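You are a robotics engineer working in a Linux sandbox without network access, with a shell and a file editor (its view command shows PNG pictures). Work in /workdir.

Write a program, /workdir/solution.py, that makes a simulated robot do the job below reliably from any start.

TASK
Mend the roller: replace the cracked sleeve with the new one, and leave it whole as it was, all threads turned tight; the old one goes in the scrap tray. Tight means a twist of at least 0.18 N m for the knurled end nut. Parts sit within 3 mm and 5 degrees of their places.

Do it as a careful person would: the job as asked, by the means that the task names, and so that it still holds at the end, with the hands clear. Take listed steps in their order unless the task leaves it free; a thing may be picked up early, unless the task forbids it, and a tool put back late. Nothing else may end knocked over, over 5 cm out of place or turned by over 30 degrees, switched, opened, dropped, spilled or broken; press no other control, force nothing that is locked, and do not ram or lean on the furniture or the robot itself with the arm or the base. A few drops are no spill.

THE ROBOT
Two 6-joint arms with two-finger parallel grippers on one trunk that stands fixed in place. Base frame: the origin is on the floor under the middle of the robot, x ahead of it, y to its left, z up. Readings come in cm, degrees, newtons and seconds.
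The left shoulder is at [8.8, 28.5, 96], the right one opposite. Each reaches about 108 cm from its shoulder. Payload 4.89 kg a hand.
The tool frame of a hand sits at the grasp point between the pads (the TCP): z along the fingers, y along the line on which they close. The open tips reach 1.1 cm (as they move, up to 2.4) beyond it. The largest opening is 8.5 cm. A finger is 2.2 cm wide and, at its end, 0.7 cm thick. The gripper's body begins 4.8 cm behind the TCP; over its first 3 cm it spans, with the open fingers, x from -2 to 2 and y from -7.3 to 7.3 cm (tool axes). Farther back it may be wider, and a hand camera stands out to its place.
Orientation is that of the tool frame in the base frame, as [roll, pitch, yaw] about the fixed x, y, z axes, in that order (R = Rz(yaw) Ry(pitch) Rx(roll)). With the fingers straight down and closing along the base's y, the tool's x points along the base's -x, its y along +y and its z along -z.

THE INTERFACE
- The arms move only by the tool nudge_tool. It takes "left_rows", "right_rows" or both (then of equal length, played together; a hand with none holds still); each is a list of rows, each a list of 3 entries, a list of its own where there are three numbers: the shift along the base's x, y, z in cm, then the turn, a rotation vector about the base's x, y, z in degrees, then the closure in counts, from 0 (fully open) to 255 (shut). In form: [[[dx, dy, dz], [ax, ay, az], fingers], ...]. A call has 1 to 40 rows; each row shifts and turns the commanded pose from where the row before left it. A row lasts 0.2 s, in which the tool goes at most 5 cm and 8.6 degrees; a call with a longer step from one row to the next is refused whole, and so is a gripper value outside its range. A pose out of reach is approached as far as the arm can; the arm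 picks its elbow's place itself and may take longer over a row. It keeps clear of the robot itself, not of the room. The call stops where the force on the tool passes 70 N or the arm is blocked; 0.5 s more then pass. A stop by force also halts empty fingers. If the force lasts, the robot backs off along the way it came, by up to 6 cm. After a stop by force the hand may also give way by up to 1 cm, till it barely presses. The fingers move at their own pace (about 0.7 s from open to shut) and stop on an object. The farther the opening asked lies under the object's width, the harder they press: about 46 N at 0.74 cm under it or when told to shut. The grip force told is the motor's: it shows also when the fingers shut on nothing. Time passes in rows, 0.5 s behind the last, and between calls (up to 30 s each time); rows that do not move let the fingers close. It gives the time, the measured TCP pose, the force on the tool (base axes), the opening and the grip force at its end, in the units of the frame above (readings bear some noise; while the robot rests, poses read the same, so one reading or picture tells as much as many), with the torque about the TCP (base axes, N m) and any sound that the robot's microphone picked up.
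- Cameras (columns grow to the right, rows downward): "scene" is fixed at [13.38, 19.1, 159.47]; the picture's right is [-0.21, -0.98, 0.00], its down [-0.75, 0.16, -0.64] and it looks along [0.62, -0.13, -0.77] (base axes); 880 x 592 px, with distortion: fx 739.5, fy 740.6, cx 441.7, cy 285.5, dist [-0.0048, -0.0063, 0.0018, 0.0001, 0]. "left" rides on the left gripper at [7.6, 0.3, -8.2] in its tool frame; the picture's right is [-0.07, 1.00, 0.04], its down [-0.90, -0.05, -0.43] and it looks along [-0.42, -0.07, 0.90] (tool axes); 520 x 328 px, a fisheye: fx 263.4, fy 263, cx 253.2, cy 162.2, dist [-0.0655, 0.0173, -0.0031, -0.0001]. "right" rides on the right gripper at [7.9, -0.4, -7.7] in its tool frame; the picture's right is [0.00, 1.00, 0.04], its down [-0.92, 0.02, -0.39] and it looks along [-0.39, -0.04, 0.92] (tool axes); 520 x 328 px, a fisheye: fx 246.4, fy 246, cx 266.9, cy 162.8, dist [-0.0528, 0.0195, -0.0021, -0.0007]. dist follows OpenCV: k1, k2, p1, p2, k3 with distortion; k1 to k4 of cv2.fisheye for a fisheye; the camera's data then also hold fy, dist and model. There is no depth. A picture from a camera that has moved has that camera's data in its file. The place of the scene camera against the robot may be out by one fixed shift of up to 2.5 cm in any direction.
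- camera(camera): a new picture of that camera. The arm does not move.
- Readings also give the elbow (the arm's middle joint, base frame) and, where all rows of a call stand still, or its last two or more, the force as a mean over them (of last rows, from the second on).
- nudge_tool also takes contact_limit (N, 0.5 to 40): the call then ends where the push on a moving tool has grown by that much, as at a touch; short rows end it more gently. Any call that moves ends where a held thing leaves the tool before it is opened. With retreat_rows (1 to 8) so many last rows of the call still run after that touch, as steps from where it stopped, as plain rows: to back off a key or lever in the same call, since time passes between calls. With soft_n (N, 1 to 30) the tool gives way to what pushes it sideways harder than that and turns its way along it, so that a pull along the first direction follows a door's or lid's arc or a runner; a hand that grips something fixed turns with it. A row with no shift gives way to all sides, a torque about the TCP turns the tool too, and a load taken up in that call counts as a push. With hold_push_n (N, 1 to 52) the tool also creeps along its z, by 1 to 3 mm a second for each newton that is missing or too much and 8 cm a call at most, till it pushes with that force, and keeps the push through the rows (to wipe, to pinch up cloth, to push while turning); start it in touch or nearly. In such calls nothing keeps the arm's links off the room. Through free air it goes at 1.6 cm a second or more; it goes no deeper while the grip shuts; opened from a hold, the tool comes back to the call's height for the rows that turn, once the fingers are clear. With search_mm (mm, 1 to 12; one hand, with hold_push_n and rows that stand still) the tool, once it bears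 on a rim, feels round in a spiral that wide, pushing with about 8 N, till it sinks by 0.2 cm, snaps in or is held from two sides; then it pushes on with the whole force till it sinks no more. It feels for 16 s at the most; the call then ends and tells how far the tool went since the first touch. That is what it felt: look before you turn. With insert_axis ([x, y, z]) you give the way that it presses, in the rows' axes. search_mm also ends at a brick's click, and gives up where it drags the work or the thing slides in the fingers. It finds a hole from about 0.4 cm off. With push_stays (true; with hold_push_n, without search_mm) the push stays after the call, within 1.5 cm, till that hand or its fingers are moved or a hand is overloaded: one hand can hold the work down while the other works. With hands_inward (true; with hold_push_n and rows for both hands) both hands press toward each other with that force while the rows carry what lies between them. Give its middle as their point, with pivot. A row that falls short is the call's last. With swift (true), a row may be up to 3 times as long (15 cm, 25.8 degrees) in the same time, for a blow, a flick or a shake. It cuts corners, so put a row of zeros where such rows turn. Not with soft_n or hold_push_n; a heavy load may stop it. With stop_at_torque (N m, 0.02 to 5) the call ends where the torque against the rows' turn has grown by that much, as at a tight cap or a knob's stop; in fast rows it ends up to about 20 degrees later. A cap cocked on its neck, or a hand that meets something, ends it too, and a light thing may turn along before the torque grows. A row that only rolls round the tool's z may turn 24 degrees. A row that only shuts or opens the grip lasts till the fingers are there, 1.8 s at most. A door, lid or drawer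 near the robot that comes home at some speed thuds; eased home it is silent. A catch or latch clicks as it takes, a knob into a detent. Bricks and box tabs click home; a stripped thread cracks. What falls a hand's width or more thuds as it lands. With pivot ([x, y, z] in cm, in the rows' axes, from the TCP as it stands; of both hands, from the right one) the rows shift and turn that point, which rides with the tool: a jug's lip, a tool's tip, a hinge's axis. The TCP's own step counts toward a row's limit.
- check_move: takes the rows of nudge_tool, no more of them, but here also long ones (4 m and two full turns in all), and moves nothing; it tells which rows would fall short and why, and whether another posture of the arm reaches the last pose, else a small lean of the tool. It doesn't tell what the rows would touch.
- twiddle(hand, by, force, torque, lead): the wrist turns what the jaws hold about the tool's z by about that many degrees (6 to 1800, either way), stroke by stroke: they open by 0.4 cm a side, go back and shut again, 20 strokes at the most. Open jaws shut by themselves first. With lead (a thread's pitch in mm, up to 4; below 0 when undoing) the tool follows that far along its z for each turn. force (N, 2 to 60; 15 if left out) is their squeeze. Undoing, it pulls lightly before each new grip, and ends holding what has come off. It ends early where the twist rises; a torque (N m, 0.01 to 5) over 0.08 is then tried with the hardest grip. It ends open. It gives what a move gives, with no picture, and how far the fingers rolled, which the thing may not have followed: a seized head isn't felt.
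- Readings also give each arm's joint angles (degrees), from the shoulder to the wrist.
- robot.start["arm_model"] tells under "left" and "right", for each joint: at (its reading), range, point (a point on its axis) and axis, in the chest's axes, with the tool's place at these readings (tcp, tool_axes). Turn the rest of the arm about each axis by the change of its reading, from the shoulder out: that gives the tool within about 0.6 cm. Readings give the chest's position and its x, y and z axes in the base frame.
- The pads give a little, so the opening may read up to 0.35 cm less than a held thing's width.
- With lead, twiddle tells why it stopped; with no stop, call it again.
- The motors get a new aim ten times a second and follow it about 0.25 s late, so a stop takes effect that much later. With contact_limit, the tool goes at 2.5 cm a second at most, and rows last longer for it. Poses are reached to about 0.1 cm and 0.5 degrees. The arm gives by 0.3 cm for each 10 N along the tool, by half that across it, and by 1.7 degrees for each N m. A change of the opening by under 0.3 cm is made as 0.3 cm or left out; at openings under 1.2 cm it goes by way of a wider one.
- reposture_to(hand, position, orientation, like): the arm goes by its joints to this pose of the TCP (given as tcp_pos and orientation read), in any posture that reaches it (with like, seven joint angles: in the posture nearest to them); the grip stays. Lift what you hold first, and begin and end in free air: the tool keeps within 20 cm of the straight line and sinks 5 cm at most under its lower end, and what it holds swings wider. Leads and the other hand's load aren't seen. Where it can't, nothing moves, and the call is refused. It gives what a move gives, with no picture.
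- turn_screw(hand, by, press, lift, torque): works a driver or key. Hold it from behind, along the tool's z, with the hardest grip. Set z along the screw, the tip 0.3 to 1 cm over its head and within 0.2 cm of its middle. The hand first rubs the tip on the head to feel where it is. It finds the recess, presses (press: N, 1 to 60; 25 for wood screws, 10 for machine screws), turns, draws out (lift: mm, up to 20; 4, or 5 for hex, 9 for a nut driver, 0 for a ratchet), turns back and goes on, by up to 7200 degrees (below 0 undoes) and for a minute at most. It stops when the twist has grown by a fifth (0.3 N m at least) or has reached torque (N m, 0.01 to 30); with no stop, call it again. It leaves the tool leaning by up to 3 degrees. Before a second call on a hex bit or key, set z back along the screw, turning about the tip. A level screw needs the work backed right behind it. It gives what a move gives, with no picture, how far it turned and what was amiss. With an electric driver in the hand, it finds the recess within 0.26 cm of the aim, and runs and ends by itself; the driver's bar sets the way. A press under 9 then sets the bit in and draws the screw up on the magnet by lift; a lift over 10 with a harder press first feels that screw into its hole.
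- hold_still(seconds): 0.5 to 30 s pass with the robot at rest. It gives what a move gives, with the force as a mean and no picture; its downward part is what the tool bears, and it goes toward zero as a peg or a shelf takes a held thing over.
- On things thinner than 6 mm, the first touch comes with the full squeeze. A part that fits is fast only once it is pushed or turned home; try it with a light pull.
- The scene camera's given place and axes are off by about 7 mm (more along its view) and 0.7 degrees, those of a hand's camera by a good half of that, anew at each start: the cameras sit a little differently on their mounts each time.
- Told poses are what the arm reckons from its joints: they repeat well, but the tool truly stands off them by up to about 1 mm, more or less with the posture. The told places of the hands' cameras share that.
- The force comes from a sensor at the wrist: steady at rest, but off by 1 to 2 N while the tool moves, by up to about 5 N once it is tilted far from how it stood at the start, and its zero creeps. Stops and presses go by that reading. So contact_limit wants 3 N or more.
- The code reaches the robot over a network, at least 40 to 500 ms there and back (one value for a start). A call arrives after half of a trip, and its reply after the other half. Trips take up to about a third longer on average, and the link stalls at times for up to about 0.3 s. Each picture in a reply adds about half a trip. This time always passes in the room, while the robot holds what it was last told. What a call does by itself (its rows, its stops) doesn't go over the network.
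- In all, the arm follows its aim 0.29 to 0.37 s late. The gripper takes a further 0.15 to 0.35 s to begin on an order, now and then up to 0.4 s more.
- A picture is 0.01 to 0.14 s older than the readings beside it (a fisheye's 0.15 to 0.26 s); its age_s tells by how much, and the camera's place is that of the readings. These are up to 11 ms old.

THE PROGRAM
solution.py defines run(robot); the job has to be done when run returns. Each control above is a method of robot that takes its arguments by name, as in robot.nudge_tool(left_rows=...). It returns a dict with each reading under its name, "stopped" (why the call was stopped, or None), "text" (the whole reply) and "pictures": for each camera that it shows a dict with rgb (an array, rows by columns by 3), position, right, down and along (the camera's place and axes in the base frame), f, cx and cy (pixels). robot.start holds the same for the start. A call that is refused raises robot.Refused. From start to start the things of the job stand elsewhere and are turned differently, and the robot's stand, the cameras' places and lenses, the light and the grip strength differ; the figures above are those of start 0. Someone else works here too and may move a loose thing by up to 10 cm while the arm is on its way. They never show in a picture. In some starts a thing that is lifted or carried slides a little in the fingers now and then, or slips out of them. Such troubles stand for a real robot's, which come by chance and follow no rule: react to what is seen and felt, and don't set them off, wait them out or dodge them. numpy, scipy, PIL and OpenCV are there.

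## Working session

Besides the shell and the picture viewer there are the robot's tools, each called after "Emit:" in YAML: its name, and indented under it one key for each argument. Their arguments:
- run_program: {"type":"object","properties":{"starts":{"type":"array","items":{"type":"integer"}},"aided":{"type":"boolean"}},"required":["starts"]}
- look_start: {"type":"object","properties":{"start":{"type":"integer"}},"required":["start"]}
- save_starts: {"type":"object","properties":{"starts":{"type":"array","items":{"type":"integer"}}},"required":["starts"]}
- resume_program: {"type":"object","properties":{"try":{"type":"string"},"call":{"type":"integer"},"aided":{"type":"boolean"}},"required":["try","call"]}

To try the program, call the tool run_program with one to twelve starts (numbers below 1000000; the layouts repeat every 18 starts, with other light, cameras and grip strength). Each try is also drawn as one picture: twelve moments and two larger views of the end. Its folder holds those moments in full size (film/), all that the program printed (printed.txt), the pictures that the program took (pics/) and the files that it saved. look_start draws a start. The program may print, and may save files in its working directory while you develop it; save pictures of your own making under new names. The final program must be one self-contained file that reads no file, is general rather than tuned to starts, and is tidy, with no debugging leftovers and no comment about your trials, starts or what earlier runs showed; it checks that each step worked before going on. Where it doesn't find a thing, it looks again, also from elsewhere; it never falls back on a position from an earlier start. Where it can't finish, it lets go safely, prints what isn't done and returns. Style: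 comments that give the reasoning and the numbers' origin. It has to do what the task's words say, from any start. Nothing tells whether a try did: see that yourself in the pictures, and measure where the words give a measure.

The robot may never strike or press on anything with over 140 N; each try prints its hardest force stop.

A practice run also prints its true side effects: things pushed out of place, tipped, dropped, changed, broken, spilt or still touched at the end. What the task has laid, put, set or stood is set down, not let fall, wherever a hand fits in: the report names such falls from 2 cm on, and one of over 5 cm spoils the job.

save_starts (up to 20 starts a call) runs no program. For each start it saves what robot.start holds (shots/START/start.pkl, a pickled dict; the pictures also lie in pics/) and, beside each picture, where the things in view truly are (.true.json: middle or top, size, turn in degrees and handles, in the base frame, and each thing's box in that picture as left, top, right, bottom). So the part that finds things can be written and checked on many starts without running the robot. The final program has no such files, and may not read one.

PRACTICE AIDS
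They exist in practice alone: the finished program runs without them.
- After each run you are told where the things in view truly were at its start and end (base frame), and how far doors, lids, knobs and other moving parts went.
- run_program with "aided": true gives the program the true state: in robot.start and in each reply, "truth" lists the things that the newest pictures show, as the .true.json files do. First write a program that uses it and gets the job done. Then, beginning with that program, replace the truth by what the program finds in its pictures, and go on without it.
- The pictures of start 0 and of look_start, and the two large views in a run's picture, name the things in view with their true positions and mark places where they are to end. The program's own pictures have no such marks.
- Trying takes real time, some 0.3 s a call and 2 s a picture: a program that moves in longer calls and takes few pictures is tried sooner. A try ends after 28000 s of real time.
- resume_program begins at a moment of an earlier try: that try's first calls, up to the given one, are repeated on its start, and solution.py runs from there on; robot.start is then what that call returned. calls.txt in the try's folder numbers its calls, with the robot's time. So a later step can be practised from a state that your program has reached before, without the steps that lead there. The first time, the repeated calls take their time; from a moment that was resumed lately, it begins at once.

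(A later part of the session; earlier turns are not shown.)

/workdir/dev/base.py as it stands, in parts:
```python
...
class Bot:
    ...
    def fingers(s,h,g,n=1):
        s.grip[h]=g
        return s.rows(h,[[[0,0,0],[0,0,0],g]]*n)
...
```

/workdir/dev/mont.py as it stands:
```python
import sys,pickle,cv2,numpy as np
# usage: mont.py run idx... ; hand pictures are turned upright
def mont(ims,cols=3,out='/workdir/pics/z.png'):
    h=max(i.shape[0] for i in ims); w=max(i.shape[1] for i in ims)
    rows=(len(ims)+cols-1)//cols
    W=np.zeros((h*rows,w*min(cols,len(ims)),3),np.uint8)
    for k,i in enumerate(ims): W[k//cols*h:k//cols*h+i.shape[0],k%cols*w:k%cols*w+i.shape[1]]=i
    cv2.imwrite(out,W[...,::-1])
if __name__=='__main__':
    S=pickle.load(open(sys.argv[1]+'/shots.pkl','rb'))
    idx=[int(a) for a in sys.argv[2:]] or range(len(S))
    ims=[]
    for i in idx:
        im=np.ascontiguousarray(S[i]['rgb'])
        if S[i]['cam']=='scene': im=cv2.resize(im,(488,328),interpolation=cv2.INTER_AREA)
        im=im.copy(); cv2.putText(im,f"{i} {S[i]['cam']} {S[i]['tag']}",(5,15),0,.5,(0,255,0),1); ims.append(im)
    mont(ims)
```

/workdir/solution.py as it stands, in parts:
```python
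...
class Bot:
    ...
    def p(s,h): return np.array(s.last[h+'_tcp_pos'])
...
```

```bash
mkdir -p /workdir/src; cd /workdir; cat > src/10_picture.py <<'EOF'
# --------------------------------------------------------------------------- pictures


def unit(v):
    return v / np.maximum(np.linalg.norm(v, axis=-1, keepdims=True), 1e-12)


def heading(degrees):
    """Level unit vector(s) at an azimuth."""
    a = np.radians(degrees)
    return np.stack([np.cos(a), np.sin(a), np.zeros_like(a)], -1)


def azimuth(v):
    return np.degrees(np.arctan2(v[..., 1], v[..., 0]))


def wrap(degrees):
    return (degrees + 180.0) % 360.0 - 180.0


def at_height(point, z):
    return np.array([point[0], point[1], z], float)


def level_grid(centre, radius, step):
    """A square grid of points round centre, at its height: rows along x, columns along y."""
    ticks = np.arange(-round(radius / step), round(radius / step) + 1) * step
    x, y = np.meshgrid(ticks, ticks, indexing="ij")
    return np.stack([x, y, np.zeros_like(x)], -1) + centre


def sample(image, pixels):
    """Bilinear values of an image at an array of (column, row) pairs of any shape."""
    flat = np.asarray(pixels, np.float32).reshape(-1, 2)
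    # cv2.remap takes maps of under 32767 a side, so the list is folded into a block.
    block = np.pad(flat, ((0, 256 - len(flat) % 256), (0, 0))).reshape(-1, 256, 2)
    values = cv2.remap(image, block, None, cv2.INTER_LINEAR, borderMode=cv2.BORDER_REPLICATE)
    return values.reshape(-1, *image.shape[2:])[:len(flat)].reshape(*pixels.shape[:-1], *image.shape[2:])


def ramp(value, low, high):
    return np.clip((value - low) / (high - low), 0.0, 1.0)


class Picture:
    """One camera picture with its lens, its place, and the fingers that hide part of it."""

    def __init__(self, data, tool=None):
        self.data = data
        self.rgb = np.asarray(data["rgb"], np.uint8)
        self.tool = tool  # (TCP, tool axes, opening) of the hand that carries the camera
        self.told_position = np.array(data["position"], float)
        self.told_axes = Rotation.from_matrix([data["right"], data["down"], data["along"]]).as_matrix()
        self.focal = np.array([data["f"], data.get("fy", data["f"])])
        self.middle = np.array([data["cx"], data["cy"]])
        self.dist = np.array(data.get("dist", np.zeros(5)), float)
        self.fisheye = data.get("model") == "fisheye"
        self.remount(np.zeros(6))

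    def remount(self, mount):
        """Apply the mount's error: a shift (cm) and a turn (radians) in the camera's own axes."""
        self.position = self.told_position + mount[:3] @ self.told_axes
        self.axes = Rotation.from_rotvec(mount[3:]).as_matrix() @ self.told_axes

    def project(self, points):
        q = (points - self.position) @ self.axes.T
        d = self.dist
        if self.fisheye:
            r = np.hypot(q[..., 0], q[..., 1]) + 1e-9
            angle = np.arctan2(r, q[..., 2])
            a2 = np.minimum(angle, 1.4) ** 2  # the lens polynomial folds back outside the view
            xy = q[..., :2] * (angle * (1 + a2 * (d[0] + a2 * (d[1] + a2 * (d[2] + a2 * d[3])))) / r)[..., None]
        else:
            xy = q[..., :2] / np.maximum(q[..., 2:], 1e-3)
            x, y = np.clip(xy[..., 0], -1, 1), np.clip(xy[..., 1], -1, 1)
            r2 = x * x + y * y
            xy = xy * (1 + r2 * (d[0] + r2 * (d[1] + r2 * d[4])))[..., None] + np.stack(
                [2 * d[2] * x * y + d[3] * (r2 + 2 * x * x), d[2] * (r2 + 2 * y * y) + 2 * d[3] * x * y], -1)
        return xy * self.focal + self.middle

    def bearings(self, pixels):
        """Unit rays, in the camera's axes, through pixels."""
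        xy = ((pixels - self.middle) / self.focal).reshape(-1, 1, 2)
        undistort = cv2.fisheye.undistortPoints if self.fisheye else cv2.undistortPoints
        xy = undistort(xy, np.eye(3), self.dist).reshape(-1, 2)
        return unit(np.c_[xy, np.ones(len(xy))])

    @cached_property
    def open_view(self):
        """1 where a pixel shows the room: not the frame's edge, the fisheye's dark rim or the own fingers."""
        rows, columns = self.rgb.shape[:2]
        mask = np.zeros((rows, columns), np.uint8)
        mask[2:-2, 2:-2] = 1
        if self.fisheye:
            v, u = np.mgrid[:rows, :columns]
            mask[np.hypot(u - self.middle[0], v - self.middle[1]) > 0.48 * columns] = 0
        if self.tool is not None:
            tcp, axes, opening = self.tool
            for corners in finger_blocks(opening):
                outline = self.project(tcp + corners @ axes.T).round().astype(np.int32)
                cv2.fillConvexPoly(mask, cv2.convexHull(outline), 0)
        return mask.astype(np.float32)

    def shows(self, pixels):
        return sample(self.open_view, pixels) > 0.99

    @cached_property
    def smooth(self):
        """The picture with its grain calmed, for edge finding."""
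        return cv2.GaussianBlur(self.rgb.astype(np.float32), (0, 0), 0.6)

    @cached_property
    def colours(self):
        """How much each pixel belongs (0 to 1) to each colour that the job's things have."""
        # The colour cast is taken from the bright, nearly grey pixels: the table and the leaflet.
        pixels = self.smooth[::4, ::4].reshape(-1, 3) + 1
        pixels = pixels[pixels.min(1) > 70]
        cast = np.ones(3, np.float32)
        for tolerance in (0.3, 0.15, 0.08):
            even = pixels / cast
            grey = pixels[np.ptp(even, axis=1) < tolerance * even.max(1)]
            if len(grey) > 50:
                cast = np.median(grey / grey.mean(1, keepdims=True), 0)
        hue, sat, value = cv2.split(cv2.cvtColor(self.smooth / cast / 255, cv2.COLOR_RGB2HSV))

        def band(middle, half_width, least_sat):
            return (ramp(-abs(wrap(hue - middle)), -half_width - 6, -half_width)
                    * ramp(sat, least_sat - 0.15, least_sat) * ramp(value, 0.08, 0.16))

        return {"blue": band(218, 24, 0.45), "bright blue": band(218, 24, 0.65), "red": band(0, 16, 0.55),
                "wood": band(24, 16, 0.55), "brass": band(46, 12, 0.45),
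                "black": ramp(-value, -0.42, -0.28) * ramp(-sat * value, -0.14, -0.07),
                "grey": ramp(-sat, -0.18, -0.10) * ramp(value, 0.2, 0.3)}
EOF
cat > src/00_head.py <<'EOF'
"""Replace the cracked sleeve of the spindle roller."""

import itertools
from collections import namedtuple
from functools import cached_property

import cv2
import numpy as np
from scipy import ndimage
from scipy.optimize import least_squares
from scipy.spatial import cKDTree
from scipy.spatial.transform import Rotation

UP = np.array([0.0, 0.0, 1.0])


EOF
cat > src/20_arm.py <<'EOF'


# --------------------------------------------------------------------------- the arms' shape

# Every grip keeps the closing line level, so a pose is a point and two angles (degrees): the fingers lean
# by `lean` from straight down toward the azimuth `az`, and the hand's camera looks toward that azimuth.
Pose = namedtuple("Pose", "point az lean")

FULL_OPENING = 8.5
PALM = 4.8  # the gripper's body begins this far behind the TCP
FINGER_HALF_WIDTH = 1.1


def tool_axes(az, lean):
    """The tool's x, y and z as columns, for one pose or for arrays of them."""
    ahead, lean = heading(az), np.radians(lean)[..., None]
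    z = np.sin(lean) * ahead - np.cos(lean) * UP
    x = -np.cos(lean) * ahead - np.sin(lean) * UP
    return np.stack([x, np.cross(z, x), z], -1)


def shifted(pose, shift):
    return pose._replace(point=pose.point + shift)


def tip_reach(opening):
    """How far the tips reach past the TCP: they swing on 5.7 cm links, from 1.1 cm open to 2.4 cm shut."""
    return np.sqrt(5.7 ** 2 - (opening / 2 - 0.6) ** 2) - 3.28


def finger_blocks(opening):
    """Corners, in the tool frame, of boxes round each finger's pad and its linkage."""
    inner, tip = opening / 2, tip_reach(opening)
    for side in (-1, 1):
        pad = itertools.product((-1.2, 1.2), (inner - 0.05, inner + 1.2), (tip + 0.1, tip - 3.9))
        knuckle = itertools.product((-2.1, 2.1), (inner - 0.1, inner + 3.4), (tip - 3.4, tip - 5.5))
        root = itertools.product((-2.1, 2.1), (min(inner, 1.0), 7.3), (-8.0,))
        yield np.array(list(pad)) * (1, side, 1)
        yield np.array([*knuckle, *root]) * (1, side, 1)


class ArmShape:
    """Reach and bulk of one arm, in the elbow-up posture in which it starts."""

    def __init__(self, start, side):
        model = start["arm_model"][side]
        points = np.array(model["point"]) + start["chest position"]
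        self.base, shoulder, _, elbow, wrist1, wrist2, flange = points
        across, tool_z = unit(wrist2 - wrist1), np.array(model["tool_axes"])[2]
        tcp = np.array(model["tcp"]) + start["chest position"]
        self.inward = np.sign(np.cross(flange - self.base, across)[2])
        self.offset = (wrist2 - self.base) @ across
        self.shoulder_offset = np.linalg.norm(shoulder - self.base)
        self.upper = np.linalg.norm(np.cross(elbow - shoulder, across))
        self.fore = np.linalg.norm(wrist1 - elbow)
        self.wrist = (np.linalg.norm(wrist2 - wrist1), np.linalg.norm(np.cross(flange - wrist2, tool_z)),
                      abs((tcp - wrist2) @ tool_z))

    def solve(self, point, az, lean):
        """Closed-form posture for arrays of poses: the joints' places, the wrist's roll, the reach to spare."""
        axes = tool_axes(az, lean)
        wrist3 = point - self.wrist[2] * axes[..., 2]
        out = wrist3 - self.base
        radius = np.maximum(np.hypot(out[..., 0], out[..., 1]), self.offset + 1)
        plane = azimuth(out) - self.inward * np.degrees(np.arcsin(self.offset / radius))
        left = heading(plane + 90)
        link = np.cross(axes[..., 2], left)
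        upright = np.linalg.norm(link, axis=-1)  # 0 where the wrist is singular
        link = unit(link)
        wrist2 = wrist3 - self.wrist[1] * link
        across = self.inward * left
        wrist1 = wrist2 - self.wrist[0] * across
        shoulder = self.base + (self.offset - self.wrist[0]) * across
        span = np.linalg.norm(wrist1 - shoulder, axis=-1, keepdims=True)
        along = (span ** 2 + self.upper ** 2 - self.fore ** 2) / (2 * span)
        line = (wrist1 - shoulder) / span
        elbow = shoulder + along * line + np.sqrt(np.maximum(self.upper ** 2 - along ** 2, 0)) * np.cross(line, left)
        roll = np.degrees(np.arctan2(-np.sum(link * axes[..., 1], -1), -np.sum(link * axes[..., 0], -1)))
        # Usable: 1 cm short of a straight elbow, not folded up, and 30 degrees off the wrist's singularity.
        spare = np.minimum.reduce([self.upper + self.fore - 1 - span[..., 0], span[..., 0] - 25,
                                   radius - 25, 50 * (upright - 0.5)])
        return dict(axes=axes, across=across, shoulder=shoulder, elbow=elbow, wrist1=wrist1, wrist2=wrist2,
                    wrist3=wrist3, link=link, plane=plane, roll=roll, spare=spare)

    def spheres(self, point, az, lean, opening):
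        """Spheres that cover the hand and the arm: centres (pose, sphere, xyz), radii, and the posture.

        The first 8 are the fingers'. The links' radii (4.3 to 5.5 cm), the camera (a 2.5 cm cube) and the
        box across from it (5.4 cm out) are measured in pictures of the robot.
        """
        j = self.solve(point, az, lean)
        inner, tip = opening / 2, tip_reach(opening)
        hand = np.array([(0, side * y, z, r) for y, z, r in
                         [(inner + 0.3, tip - 0.9, 1.1), (inner + 0.6, tip - 2.7, 1.2),
                          (inner + 1.5, tip - 5.3, 2.0), (0.6 * inner + 2.7, -7.0, 2.3)] for side in (-1, 1)]
                        + [(0, 0, -7.5, 2.8), (8.5, 0, -9.4, 2.2), (5.5, 0, -11, 1.5), (-3.6, 0, -10, 2.8),
                           *[(0, 0, z, 4.3) for z in (-12, -15, -18, -21, -24, -26.5)]])
        centres = [point[:, None] + np.einsum("nij,kj->nki", j["axes"], hand[:, :3])]
        radii = list(hand[:, 3])
        upper_side = (self.shoulder_offset - self.offset + self.wrist[0]) * j["across"]
        for a, b, count, radius in [(j["wrist3"], j["wrist2"] - 2.5 * j["link"], 5, 4.3),
                                    (j["wrist2"], j["wrist1"] - 2.5 * j["across"], 6, 4.3),
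                                    (j["wrist1"], j["elbow"], 11, 4.5),
                                    (j["elbow"] + upper_side, j["shoulder"] + upper_side, 8, 5.5)]:
            centres.append(a[:, None] + np.linspace(0, 1, count)[:, None] * (b - a)[:, None])
            radii += [radius] * count
        return np.concatenate(centres, 1), np.array(radii), j
EOF
cat > src/30_spot.py <<'EOF'


# --------------------------------------------------------------------------- finding things roughly

# Colour patterns of the standing things: (colour, weight, points), each point as (sideways, toward the
# camera, up) in cm from the thing's foot. A negative weight marks where that colour must end.
ROLLER_PATTERN = [
    ("blue", 1, [(0, 1.5, 2), (-3, 1, 0.5), (3, 1, 0.5), (0, 3.2, 0.5)]),
    ("wood", 1, [(s, 1.8, z) for s in (-1.3, 1.3) for z in (8, 10, 12)]),
    ("wood", 1, [(0, 1.1, 17.5), (0, 1.1, 19.3)]),
    ("black", 1, [(-0.5, 0.8, 21.5), (0.5, 0.8, 21.5)]),
    ("wood", -1, [(s, 0, z) for s in (-3.6, 3.6) for z in (8, 12)]),
    ("blue", -1, [(-7.5, 0, 0), (7.5, 0, 0), (0, 7.5, 0)])]
SLEEVE_PATTERN = [
    ("bright blue", 1, [(s, 1.6, z) for s in (-1.6, 0, 1.6) for z in (1, 4, 6.5)] + [(-1.6, -1, 7.7), (1.6, -1, 7.7)]),
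    ("blue", -1, [(s, 0, z) for s in (-3.3, 3.3) for z in (0.5, 4, 7.5)] + [(0, 3.6, 0), (0, -3.8, 7.7)])]
TRAY_PATTERN = [
    ("red", 1, [(*heading(a)[:2] * r, 1.5) for a in range(0, 360, 45) for r in (2.5, 4.8)]),
    ("grey", 1, [(*heading(a)[:2] * 11, 1.5) for a in range(0, 360, 30)])]


def pattern_map(picture, pattern, feet):
    """How well (0 to 1) the picture shows the pattern standing at each foot point; NaN where it is hidden."""
    toward = unit((picture.position - feet) * (1, 1, 0))
    frame = np.stack([np.cross(UP, toward), toward, np.broadcast_to(UP, toward.shape)], -2)
    score = np.ones(feet.shape[:-1])
    for colour, weight, points in pattern:
        pixels = picture.project(feet[..., None, :] + np.array(points, float) @ frame)
        shown = picture.shows(pixels)
        share = (sample(picture.colours[colour], pixels) * shown).sum(-1) / np.maximum(shown.sum(-1), 1)
        score *= np.where(shown.mean(-1) >= 0.5, 0.1 + 0.9 * share, np.nan) if weight > 0 else 1 - 0.9 * share
    return score


def spot(pictures, pattern, centre, radius, step=0.8):
    """The foot point within a square round centre that the pictures agree on best, and its score."""
    feet = level_grid(centre, radius, step)
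    maps = np.array([pattern_map(picture, pattern, feet) for picture in pictures])
    seen = np.isfinite(maps).sum(0)
    # A place that only few of the pictures show counts less: a drawing can fool one view, but not several.
    score = np.nansum(maps, 0) / np.maximum(seen, min(2, len(pictures)))
    best = np.unravel_index(ndimage.gaussian_filter(score, 0.6 / step).argmax(), score.shape)
    return feet[best], score[best]
EOF
cat > dev/lib.py <<'EOF'
import glob,json,pickle,time
exec(''.join(open(f).read() for f in sorted(glob.glob('/workdir/src/*.py'))))
from mont import mont
np.set_printoptions(precision=2, suppress=True, linewidth=170)
def load_start(i):
    s=pickle.load(open(f'/workdir/shots/{i}/start.pkl','rb')); T={}
    for c in ['scene','left','right']:
        for t in json.load(open(f'/workdir/shots/{i}/pics/000_{c}.true.json'))['things']: T.setdefault(t['name'],t)
    return s,T
EOF
cd dev; cat > t1.py <<'EOF'
from lib import *
for i in range(36):
    s,T=load_start(i); p=Picture(s['pictures']['scene']); t=time.time()
    r,a=spot([p],ROLLER_PATTERN,np.array([70,0,73.]),45)
    n,b=spot([p],SLEEVE_PATTERN,r,40)
    y,c=spot([p],TRAY_PATTERN,r,50,1.5)
    print(i,T['cracked sleeve']['centre'][:2],(r-T['cracked sleeve']['centre'])[:2],'%.2f'%a,T['new sleeve']['centre'][:2],T['new sleeve']['tilt'],(n-T['new sleeve']['centre'])[:2],'%.2f'%b,T['scrap']['top'][:2],(y-T['scrap']['top'])[:2],'%.2f'%c,T['new sleeve']['size'][2],'%.1fs'%(time.time()-t))
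s,T=load_start(0)
for h in ('left','right'):
    a=ArmShape(s,h); j=a.solve(np.array([s[h+'_tcp_pos']]),np.array([0.]),np.array([0.])); print(j['elbow'],s[h+'_elbow'],j['roll'],j['spare'],j['plane'])
j=ArmShape(s,'left').solve(np.array([[57.36,17.8,94.11]]),np.array([-40.]),np.array([45.])); print(j['elbow'],[14.31, 41.4, 137.7],j['roll'])
EOF
python3 t1.py
```

```text
0 [67.3, 9.4] [1.1 0.2] 0.60 [56.5, 15.6] 0 [0.7 0.4] 0.94 [87.6, -13.1] [1.8 0.2] 0.97 7.7 0.2s
1 [71.9, 5.0] [-0.3 -1. ] 0.73 [52.3, -1.5] 0 [ 0.1 -0.9] 0.88 [99.3, 4.0] [-0.7  0. ] 1.00 7.6 0.1s
2 [64.8, 3.8] [-7.6  2.6] 1.00 [44.7, 7.4] 0 [-7.5  1.4] 1.00 [95.6, -2.7] [-3.9  1.6] 1.00 7.9 0.1s
3 [75.5, 3.4] [ 0.9 -0.2] 0.86 [70.3, 22.4] 0 [1.3 0. ] 0.92 [90.0, -21.0] [4.4 1.7] 0.74 7.5 0.1s
4 [65.9, 9.2] [ 1.7 -1.2] 0.80 [57.0, 20.2] 0 [ 1.  -1.8] 1.00 [87.2, -13.9] [ 2.9 -2.1] 0.90 7.7 0.1s
5 [69.6, 4.9] [-3.6 -1.7] 0.73 [46.1, -6.1] 0 [-3.3 -1.9] 0.99 [97.7, 1.2] [-0.2 -1. ] 0.89 7.9 0.1s
6 [59.6, -7.4] [-1.6  4.2] 0.79 [51.4, 7.8] 0 [-2.2  3.4] 0.94 [79.4, -26.2] [-0.4  3.5] 1.00 7.8 0.1s
7 [67.5, -6.2] [ 0.1 -0.2] 0.97 [58.4, 1.6] 0 [ 0.4 -0. ] 1.00 [61.0, -36.7] [ 0.6 -1.2] 0.91 7.6 0.1s
8 [79.5, 14.1] [-1.5  1.9] 1.00 [68.8, 22.6] 0 [-2.   1.4] 0.95 [97.1, -6.6] [0.4 1.6] 1.00 7.4 0.1s
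9 [64.7, 4.0] [0.5 0.8] 0.41 [48.5, 19.7] 0 [-0.1  0.3] 0.97 [83.4, -17.1] [1.3 0.9] 0.93 7.9 0.1s
10 [75.9, 13.2] [ 0.5 -1.2] 0.52 [63.4, 19.1] 0 [ 1.  -0.7] 0.84 [94.0, -11.9] [ 1.9 -0.1] 0.96 7.6 0.1s
11 [71.6, 2.5] [ 3.2 -0.9] 0.38 [69.2, 21.2] 0 [1.6 0.4] 0.96 [86.7, -21.8] [ 4.6 -2.1] 0.89 8.1 0.1s
12 [57.6, -11.7] [-0.4  0.5] 0.97 [54.6, -0.2] 0 [-0.6  0.2] 0.93 [56.2, -39.5] [-0.5 -0.2] 1.00 7.7 0.1s
13 [60.2, 2.3] [-0.6  1.7] 0.74 [50.1, 20.8] 0 [-0.9 -0.8] 0.93 [82.8, -20.2] [2.3 1.7] 0.67 8.1 0.1s
14 [58.9, -9.3] [-0.9  0.5] 0.71 [63.0, 6.3] 0 [-1.   0.1] 0.94 [76.5, -29.7] [ 1.  -0.1] 0.97 7.5 0.1s
15 [63.0, -3.4] [2.2 1. ] 0.42 [58.3, 20.7] 0 [0.5 2.5] 0.95 [58.4, -34.2] [2.3 1.8] 0.95 8.2 0.1s
16 [72.5, 0.2] [2.3 3.8] 0.95 [84.0, 10.8] 0 [2.  2.8] 0.99 [66.0, -29.5] [2.8 2. ] 0.99 8.0 0.1s
17 [63.8, 7.8] [ 1.4 -0.6] 0.49 [55.6, 18.1] 0 [ 0.  -0.5] 0.97 [81.8, -14.0] [-0.1  1.7] 0.98 8.0 0.1s
18 [67.3, 9.4] [0.3 1. ] 0.69 [56.5, 15.6] 0 [0.7 0.4] 0.93 [87.6, -13.1] [1. 1.] 0.99 7.7 0.1s
19 [71.9, 5.0] [-1.9 -0.2] 0.52 [52.3, -1.5] 0 [-2.3 -0.1] 0.84 [99.3, 4.0] [-2.3 -0.7] 0.79 7.6 0.1s
20 [64.8, 3.8] [-1.2  1.8] 0.72 [44.7, 7.4] 0 [-1.1  1.4] 0.94 [95.6, -2.7] [1.  3.8] 0.95 7.9 0.1s
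21 [75.5, 3.4] [-0.7  3. ] 0.35 [70.3, 22.4] 0 [-1.1  3.2] 0.99 [90.0, -21.0] [-4.7  1.9] 0.22 7.5 0.1s
22 [65.9, 9.2] [-1.5  2.8] 0.89 [57.0, 20.2] 0 [-1.4  2.2] 0.97 [87.2, -13.9] [1.2 1.9] 0.95 7.7 0.1s
23 [69.6, 4.9] [2.  1.5] 0.63 [46.1, -6.1] 0 [-0.1  0.5] 0.87 [97.7, 1.2] [2.4 2.2] 0.89 7.9 0.1s
24 [59.6, -7.4] [1.6 1. ] 1.00 [51.4, 7.8] 0 [1. 1.] 1.00 [79.4, -26.2] [1.3 1.8] 1.00 7.8 0.1s
25 [67.5, -6.2] [0.1 0.6] 0.82 [58.4, 1.6] 0 [-0.4 -0. ] 0.93 [61.0, -36.7] [14.1 16.1] 0.17 7.6 0.1s
26 [79.5, 14.1] [ 0.1 -0.5] 0.58 [68.8, 22.6] 0 [0.4 0.6] 0.85 [97.1, -6.6] [2.  0.7] 0.95 7.4 0.1s
27 [64.7, 4.0] [2.9 0.8] 0.60 [48.5, 19.7] 0 [1.5 1.1] 0.97 [83.4, -17.1] [3.7 0.9] 0.96 7.9 0.1s
28 [75.9, 13.2] [-1.1  2.8] 0.57 [63.4, 19.1] 0 [-0.6  2.5] 0.85 [94.0, -11.9] [-1.2  0.9] 0.50 7.6 0.1s
29 [71.6, 2.5] [2.4 2.3] 0.10 [69.2, 21.2] 0 [0.8 2.8] 0.92 [86.7, -21.8] [3.8 2.6] 0.83 8.1 0.1s
30 [57.6, -11.7] [ 0.4 -1.1] 1.00 [54.6, -0.2] 0 [ 1.  -0.6] 0.88 [56.2, -39.5] [ 0.3 -0.3] 1.00 7.7 0.1s
31 [60.2, 2.3] [-0.6  4.9] 0.59 [50.1, 20.8] 0 [-0.9  4.8] 1.00 [82.8, -20.2] [0.8 3.4] 0.99 8.1 0.1s
32 [58.9, -9.3] [2.3 1.3] 0.81 [63.0, 6.3] 0 [2.2 1.7] 0.87 [76.5, -29.7] [2.7 2.2] 0.88 7.5 0.1s
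33 [63.0, -3.4] [ 0.6 -1.4] 0.54 [58.3, 20.7] 0 [0.5 0.1] 0.95 [58.4, -34.2] [ 0.7 -2.1] 0.89 8.2 0.1s
34 [72.5, 0.2] [-0.9 -0.2] 0.82 [84.0, 10.8] 0 [-1.2  0.4] 0.99 [66.0, -29.5] [-0.4 -0.5] 0.58 8.0 0.1s
35 [63.8, 7.8] [-1.   2.6] 0.72 [55.6, 18.1] 0 [-0.8  1.1] 1.00 [81.8, -14.0] [0.5 1.9] 1.00 8.0 0.1s
[[ 12.46  42.64 138.  ]] [12.43, 42.6, 137.98] [-11.67] [20.32] [11.67]
[[  7.39 -41.   138.46]] [7.4, -41.01, 138.51] [-11.27] [17.65] [11.27]
[[ 14.33  41.36 137.67]] [14.31, 41.4, 137.7] [-30.92]
```

```bash
cd /workdir; cat > src/50_hand.py <<'EOF'


# --------------------------------------------------------------------------- moving a hand


class Trouble(Exception):
    """A step did not work; the message says what was seen or felt."""


class Slipped(Trouble):
    """The held part left the fingers."""


def between(a, b, step, turn_step):
    """Evenly spaced poses after a up to b, as arrays (points, azimuths, leans)."""
    turn = np.hypot(b.az - a.az, b.lean - a.lean)
    count = int(max(1, np.ceil(np.linalg.norm(b.point - a.point) / step), np.ceil(turn / turn_step)))
    t = np.arange(1, count + 1) / count
    return a.point + t[:, None] * (b.point - a.point), a.az + t * (b.az - a.az), a.lean + t * (b.lean - a.lean)


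class Hand:
    """One arm with its gripper and camera. It keeps the commanded pose, from which all rows count."""

    def __init__(self, robot, side):
        self.robot, self.side = robot, side
        self.shape = ArmShape(robot.start, side)
        self.reply = robot.start
        self.mount = np.zeros(6)
        self.calibrated = False
        self.closure = self.counts(self.opening)
        self.holding = False
        self.pose = Pose(self.point, 0.0, 0.0)
        self.adopt_measured()

    @staticmethod
    def counts(opening):
        return int(np.clip(round(255 * (1 - opening / FULL_OPENING)), 0, 255))

    def reading(self, name):
        return np.array(self.reply[f"{self.side}_{name}"], float)

    @property
    def point(self):
        return self.reading("tcp_pos")

    @property
    def axes(self):
        return Rotation.from_euler("xyz", self.reading("orientation"), degrees=True).as_matrix()

    @property
    def opening(self):
        return float(self.reading("gripper_width"))

    def plane(self, point, az=0.0, lean=0.0):
        """The azimuth of the arm's plane, where the wrist's roll is in the middle of its range."""
        return float(self.shape.solve(point, np.float64(az), np.float64(lean))["plane"])

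    def adopt_measured(self):
        """Count from the measured pose, after a call that has moved the commanded one by itself."""
        self.commanded_axes = axes = self.axes
        az = azimuth(axes[:, 1]) - 90
        lean = np.degrees(np.arctan2(axes[:, 2] @ heading(az), -axes[2, 2]))
        plane = self.plane(self.point, az, lean)
        self.pose = Pose(self.point, plane + wrap(az - plane), lean)

    def play(self, rows, **options):
        self.reply = self.robot.nudge_tool(**{f"{self.side}_rows": rows}, **options)
        return self.reply["stopped"]

    def move(self, *targets, step=4.0, turn_step=8.0, **options):
        """Go through the poses in straight legs, `step` cm a row. Returns why it stopped early, or None."""
        legs = [between(a, b, step, turn_step) for a, b in zip((self.pose, *targets), targets)]
        path = [Pose(*row) for leg in legs for row in zip(*leg)]
        for first in range(0, len(path), 40):
            poses = [self.pose, *path[first:first + 40]]
            axes = [self.commanded_axes, *(tool_axes(p.az, p.lean) for p in poses[1:])]
            rows = [[(b.point - a.point).tolist(),
                     Rotation.from_matrix(after @ before.T).as_rotvec(degrees=True).tolist(), self.closure]
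                    for a, b, before, after in zip(poses, poses[1:], axes, axes[1:])]
            stopped = self.play(rows, **options)
            self.pose, self.commanded_axes = poses[-1], axes[-1]
            if stopped and "row's line" in stopped and len(targets) == 1 and poses[0][1:] == poses[-1][1:]:
                line = unit(poses[-1].point - poses[0].point)
                self.pose = shifted(poses[0], line * (line @ (self.point - poses[0].point)))
            elif stopped or np.linalg.norm(self.point - self.pose.point) > 0.6:
                self.adopt_measured()
            self.check_hold()
            if stopped:
                return stopped
        return None

    def roll_to(self, az, **options):
        """Turn a hand that points straight down on the spot; such rows may be of 24 degrees."""
        return self.move(self.pose._replace(az=az), turn_step=23.0 if self.pose.lean == 0 else 8.0, **options)

    def set_opening(self, opening):
        self.closure, self.holding = self.counts(opening), False
        self.play([[[0, 0, 0], [0, 0, 0], self.closure]])

    def check_hold(self):
        # The thinnest part that is ever gripped is 0.8 cm thick.
        if self.holding and (self.opening < 0.4 or "left the tool" in (self.reply["stopped"] or "")):
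            self.holding = False
            raise Slipped("the part left the fingers")

    def look(self):
        data = self.robot.camera(camera=self.side)["pictures"][self.side]
        picture = Picture(data, (self.point, self.axes, self.opening))
        picture.remount(self.mount)
        return picture
EOF
cat > dev/rec.py <<'EOF'


# ---- development only: records pictures and calls
import pickle as _pk
np.set_printoptions(precision=2, suppress=True, linewidth=170)
class Rec:
    def __init__(s, robot):
        s._r=robot; s.start=robot.start; s.Refused=robot.Refused; s.shots=[]; s.truth={}; s.tag=''; s.log=open('log.txt','w'); s._t(robot.start); s.last=dict(robot.start); s.n=0
    def _t(s,rep):
        s.fresh=[]
        for x in rep.get('truth') or []: s.truth[x['name']]=x; s.fresh.append(x['name'])
    def __getattr__(s,name):
        f=getattr(s._r,name)
        def call(**k):
            rep=f(**k); s._t(rep); s.last.update(rep); l=s.last; s.n+=1
            if name=='camera':
                c=k['camera']; pic=dict(rep['pictures'][c]); pic.update(tag=s.tag,cam=c,truth=dict(s.truth),fresh=s.fresh,clock=l['clock'],call=s.n)
                if c!='scene': pic.update(tcp=np.array(l[c+'_tcp_pos']),Rt=Rotation.from_euler('xyz',l[c+'_orientation'],degrees=True).as_matrix(),width=l[c+'_gripper_width'])
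                s.shots.append(pic); print(s.n,l['clock'],'camera',c,'shot',len(s.shots)-1,file=s.log)
            else:
                h=k.get('hand') or ('left' if 'left_rows' in k else 'right'); rows=k.get(h+'_rows',[])
                o={a:b for a,b in k.items() if 'rows' not in a and a!='hand'}
                print(s.n,l['clock'],name[:5],h[0],len(rows),np.sum([r[0] for r in rows],0),o or '',l[h+'_tcp_pos'],l[h+'_orientation'],'F',l[h+'_ft_force'],'T',l[h+'_ft_torque'],'w',l[h+'_gripper_width'],l[h+'_grasp_force'],(rep['stopped'] or '')[:110],file=s.log)
            s.log.flush()
            return rep
        return call
    def save(s): _pk.dump(s.shots,open('shots.pkl','wb')); _pk.dump(s.start,open('start.pkl','wb'))
EOF
cat > dev/e3.py <<'EOF'
def run(robot):
    robot=Rec(robot)
    try: go(robot)
    finally: robot.save()
def go(robot):
    H={s:Hand(robot,s) for s in ('left','right')}
    rest={'left':Pose(np.array([44,38,120.]),0.,0.),'right':Pose(np.array([44,-38,120.]),0.,0.)}
    c,a=spot([Picture(robot.start['pictures']['scene'])],ROLLER_PATTERN,np.array([70,0,73.]),45)
    side='right' if np.hypot(*(c-H['right'].shape.base)[:2])<76 else 'left'
    o='left' if side=='right' else 'right'
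    H[o].move(rest[o]); h=H[side]
    az=h.plane(c); h.move(Pose(at_height(c-3*heading(az),108),az,0.)); p=h.look()
    c,a=spot([p],ROLLER_PATTERN,c,15,0.4); print(c,a); az=h.plane(c)
    for back,z,da,lean in [(0,104,-150,0),(6,102,-60,30),(6,102,0,35),(6,102,60,30),(0,101,150,0),(0,101,75,0),(0,101,0,0),(0,101,-75,0)]:
        P=Pose(at_height(c-back*heading(az+da),z),az+da,float(lean))
        if np.allclose(P.point,h.pose.point): st=h.roll_to(P.az)
        else: st=h.move(P)
        h.look(); print(h.reply['clock'],h.point-P.point,Rotation.from_matrix(h.axes@tool_axes(P.az,P.lean).T).as_rotvec(degrees=True),st,file=robot.log)
EOF
cat src/*.py dev/rec.py dev/e3.py > solution.py
```

```text
(no output)
```

Emit:
run_program:
  starts: [2,8,9,12,15,29]
  aided: true

```text
start 2: the program ran to its end; ended at 29 s after 19 calls; force stops 0; side effects: none; picture: runs/005_start2/film.png
truly, at the start (base frame, cm): new sleeve middle [44.7, 7.4, 77.3], turned -90.0 degrees; end flange middle [64.8, 3.8, 88.4], turned -5.0 degrees; brass collar middle [64.8, 3.8, 89.5], turned -5.0 degrees; roller handle middle [64.8, 3.8, 92.2], turned -5.0 degrees; knurled end nut middle [64.8, 3.8, 95.2], turned -5.0 degrees; cracked sleeve middle [64.8, 3.8, 83.8], turned -5.0 degrees; scrap top [95.6, -2.7, 73.8], turned 13.0 degrees; leaflet middle [66.9, 38.4, 87.1], turned -11.0 degrees
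truly, at the end (base frame, cm): new sleeve middle [44.7, 7.4, 77.3], turned -90.0 degrees; end flange middle [64.8, 3.8, 88.4], turned -5.0 degrees; brass collar middle [64.8, 3.8, 89.5], turned -5.0 degrees; roller handle middle [64.8, 3.8, 92.2], turned -5.0 degrees; knurled end nut middle [64.8, 3.8, 95.2], turned -5.0 degrees; cracked sleeve middle [64.8, 3.8, 83.8], turned -5.0 degrees; scrap top [95.6, -2.7, 73.8], turned 13.0 degrees; roller spindle middle [64.8, 3.8, 84.8], turned -5.0 degrees; leaflet middle [66.9, 38.4, 87.1], turned -11.0 degrees; scrap tray middle [95.6, -2.7, 75.0], turned 13.0 degrees
[65.2  3.6 73. ] 0.9853062152862548

start 8: the program ran to its end; ended at 35 s after 19 calls; force stops 0; side effects: none; picture: runs/005_start8/film.png
truly, at the start (base frame, cm): new sleeve middle [68.8, 22.6, 76.3], turned -75.0 degrees; end flange middle [79.5, 14.1, 86.7], turned -47.0 degrees; brass collar middle [79.5, 14.1, 87.8], turned -47.0 degrees; roller handle middle [79.5, 14.1, 90.3], turned -47.0 degrees; knurled end nut middle [79.5, 14.1, 93.2], turned -47.0 degrees; cracked sleeve middle [79.5, 14.1, 82.4], turned -47.0 degrees; scrap top [97.1, -6.6, 73.0], turned -62.0 degrees
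truly, at the end (base frame, cm): new sleeve middle [68.8, 22.6, 76.3], turned -75.0 degrees; end flange middle [79.5, 14.1, 86.7], turned -47.0 degrees; brass collar middle [79.5, 14.1, 87.8], turned -47.0 degrees; roller handle middle [79.5, 14.1, 90.3], turned -47.0 degrees; knurled end nut middle [79.5, 14.1, 93.2], turned -47.0 degrees; cracked sleeve middle [79.5, 14.1, 82.4], turned -47.0 degrees; scrap top [97.1, -6.6, 73.0], turned -62.0 degrees; roller spindle middle [79.5, 14.1, 83.3], turned -47.0 degrees; leaflet middle [100.7, 33.7, 85.3], turned -59.0 degrees; scrap tray middle [97.1, -6.6, 74.0], turned -62.0 degrees
[79.6 13.6 73. ] 0.4160933319826654

start 9: the program ran to its end; ended at 30 s after 19 calls; force stops 0; side effects: none; picture: runs/005_start9/film.png
truly, at the start (base frame, cm): new sleeve middle [48.5, 19.7, 77.0], turned 17.0 degrees; end flange middle [64.7, 4.0, 88.1], turned -38.0 degrees; brass collar middle [64.7, 4.0, 89.2], turned -38.0 degrees; roller handle middle [64.7, 4.0, 91.9], turned -38.0 degrees; knurled end nut middle [64.7, 4.0, 94.9], turned -38.0 degrees; cracked sleeve middle [64.7, 4.0, 83.5], turned -38.0 degrees; scrap top [83.4, -17.1, 73.4], turned -26.0 degrees
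truly, at the end (base frame, cm): new sleeve middle [48.5, 19.7, 77.0], turned 17.0 degrees; end flange middle [64.7, 4.0, 88.1], turned -38.0 degrees; brass collar middle [64.7, 4.0, 89.2], turned -38.0 degrees; roller handle middle [64.7, 4.0, 91.9], turned -38.0 degrees; knurled end nut middle [64.7, 4.0, 94.9], turned -38.0 degrees; cracked sleeve middle [64.7, 4.0, 83.5], turned -38.0 degrees; scrap top [83.4, -17.1, 73.4], turned -26.0 degrees; scrap tray middle [83.4, -17.1, 74.5], turned -26.0 degrees; leaflet middle [94.8, 21.4, 85.3], turned -17.0 degrees
[65.2  4.  73. ] 0.4280035912249305

start 12: the program ran to its end; ended at 28 s after 19 calls; force stops 0; side effects: none; picture: runs/005_start12/film.png
truly, at the start (base frame, cm): new sleeve middle [54.6, -0.2, 76.0], turned 160.0 degrees; end flange middle [57.6, -11.7, 86.8], turned -92.0 degrees; brass collar middle [57.6, -11.7, 87.9], turned -92.0 degrees; roller handle middle [57.6, -11.7, 90.5], turned -92.0 degrees; knurled end nut middle [57.6, -11.7, 93.4], turned -92.0 degrees; cracked sleeve middle [57.6, -11.7, 82.4], turned -92.0 degrees; scrap top [56.2, -39.5, 72.6], turned -73.0 degrees; roller spindle middle [57.6, -11.7, 83.3], turned -92.0 degrees
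truly, at the end (base frame, cm): new sleeve middle [54.6, -0.2, 76.0], turned 160.0 degrees; end flange middle [57.6, -11.7, 86.8], turned -92.0 degrees; brass collar middle [57.6, -11.7, 87.9], turned -92.0 degrees; roller handle middle [57.6, -11.7, 90.5], turned -92.0 degrees; knurled end nut middle [57.6, -11.7, 93.4], turned -92.0 degrees; cracked sleeve middle [57.6, -11.7, 82.4], turned -92.0 degrees; scrap top [56.2, -39.5, 72.6], turned -73.0 degrees; roller spindle middle [57.6, -11.7, 83.3], turned -92.0 degrees; scrap tray middle [56.2, -39.5, 73.6], turned -73.0 degrees; leaflet middle [94.2, -2.7, 85.9], turned -84.0 degrees
[ 57.6 -11.6  73. ] 0.47840380439387675

start 15: the program ran to its end; ended at 29 s after 19 calls; force stops 0; side effects: none; picture: runs/005_start15/film.png
truly, at the start (base frame, cm): new sleeve middle [58.3, 20.7, 76.1], turned 32.0 degrees; end flange middle [63.0, -3.4, 87.7], turned -90.0 degrees; brass collar middle [63.0, -3.4, 88.9], turned -90.0 degrees; roller handle middle [63.0, -3.4, 91.6], turned -90.0 degrees; knurled end nut middle [63.0, -3.4, 94.8], turned -90.0 degrees; cracked sleeve middle [63.0, -3.4, 82.9], turned -90.0 degrees; scrap top [58.4, -34.2, 72.4], turned -93.0 degrees; roller spindle middle [63.0, -3.4, 83.9], turned -90.0 degrees; scrap tray middle [58.4, -34.2, 73.5], turned -93.0 degrees
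truly, at the end (base frame, cm): new sleeve middle [58.3, 20.7, 76.1], turned 32.0 degrees; end flange middle [63.0, -3.4, 87.7], turned -90.0 degrees; brass collar middle [63.0, -3.4, 88.9], turned -90.0 degrees; roller handle middle [63.0, -3.4, 91.6], turned -90.0 degrees; knurled end nut middle [63.0, -3.4, 94.8], turned -90.0 degrees; cracked sleeve middle [63.0, -3.4, 82.9], turned -90.0 degrees; scrap top [58.4, -34.2, 72.4], turned -93.0 degrees; roller spindle middle [63.0, -3.4, 83.9], turned -90.0 degrees; leaflet middle [98.8, 0.9, 85.5], turned -76.0 degrees; scrap tray middle [58.4, -34.2, 73.5], turned -93.0 degrees
[62.8 -3.6 73. ] 0.10431753095516512

start 29: the program ran to its end; ended at 30 s after 19 calls; force stops 0; side effects: none; picture: runs/005_start29/film.png
truly, at the start (base frame, cm): new sleeve middle [69.2, 21.2, 77.7], turned -163.0 degrees; end flange middle [71.6, 2.5, 89.1], turned -50.0 degrees; brass collar middle [71.6, 2.5, 90.2], turned -50.0 degrees; roller handle middle [71.6, 2.5, 92.9], turned -50.0 degrees; knurled end nut middle [71.6, 2.5, 96.0], turned -50.0 degrees; cracked sleeve middle [71.6, 2.5, 84.4], turned -50.0 degrees; scrap top [86.7, -21.8, 74.1], turned -59.0 degrees
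truly, at the end (base frame, cm): new sleeve middle [69.2, 21.2, 77.7], turned -163.0 degrees; end flange middle [71.6, 2.5, 89.1], turned -50.0 degrees; brass collar middle [71.6, 2.5, 90.2], turned -50.0 degrees; roller handle middle [71.6, 2.5, 92.9], turned -50.0 degrees; knurled end nut middle [71.6, 2.5, 96.0], turned -50.0 degrees; cracked sleeve middle [71.6, 2.5, 84.4], turned -50.0 degrees; scrap top [86.7, -21.8, 74.1], turned -59.0 degrees; leaflet middle [103.1, 11.7, 87.4], turned -46.0 degrees; scrap tray middle [86.7, -21.8, 75.3], turned -59.0 degrees
[72.   2.4 73. ] 0.2615296188260425
```

```bash
cd /workdir; ls -l --time-style=full-iso runs/*/shots.pkl; grep -v 'camera\|nudge' runs/*_start9/log.txt
```

```text
-rw-r--r-- 1 agent agent 6188659 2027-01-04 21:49:45.936635162 +0000 runs/002_start0/shots.pkl
-rw-r--r-- 1 agent agent 8222167 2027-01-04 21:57:19.990163192 +0000 runs/003_start0/shots.pkl
-rw-r--r-- 1 agent agent 4623864 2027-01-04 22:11:08.052123621 +0000 runs/005_start12/shots.pkl
-rw-r--r-- 1 agent agent 4624062 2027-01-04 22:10:41.480473886 +0000 runs/005_start15/shots.pkl
-rw-r--r-- 1 agent agent 4623994 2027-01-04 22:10:44.901086263 +0000 runs/005_start2/shots.pkl
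-rw-r--r-- 1 agent agent 4622924 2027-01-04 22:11:08.022052130 +0000 runs/005_start29/shots.pkl
-rw-r--r-- 1 agent agent 4624277 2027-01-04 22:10:48.848901116 +0000 runs/005_start8/shots.pkl
-rw-r--r-- 1 agent agent 4624011 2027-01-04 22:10:43.494197082 +0000 runs/005_start9/shots.pkl
9.3 [-0.02 -0.01 -0.01] [ 0.02  0.22 -0.07] None
13.1 [-0.03 -0.09  0.01] [-0.22  0.14  0.28] None
16.1 [ 0.04  0.01 -0.01] [-0.1  -0.16  0.01] None
19.1 [0.02 0.01 0.  ] [ 0.2  -0.01  0.03] None
22.8 [ 0.04 -0.01 -0.03] [-0.    0.    0.33] None
25.0 [ 0.03 -0.01  0.01] [-0.    0.    0.03] None
27.2 [ 0.03 -0.01  0.01] [-0.09 -0.05  0.03] None
29.4 [ 0.03 -0.01  0.01] [-0.21  0.08 -0.17] None
```

```bash
cd /workdir; cat >> dev/lib.py <<'EOF'
def load_shots(run):
    S=pickle.load(open(f'/workdir/runs/{run}/shots.pkl','rb'))
    return [Picture(d,(d['tcp'],d['Rt'],d['width']) if d['cam']!='scene' else None) for d in S]
EOF
cd dev; python3 -c "
from lib import *
ims=[]
for r,idx in (('005_start15',(0,2,7)),('005_start29',(0,4,7)),('005_start8',(1,3,7))):
    P=load_shots(r)
    for i in idx:
        im=P[i].rgb.copy(); c,_=cv2.findContours(P[i].open_view.astype(np.uint8),1,1); cv2.drawContours(im,c,-1,(0,255,0),1); ims.append(im)
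mont(ims)
"
```

```text
(no output)
```

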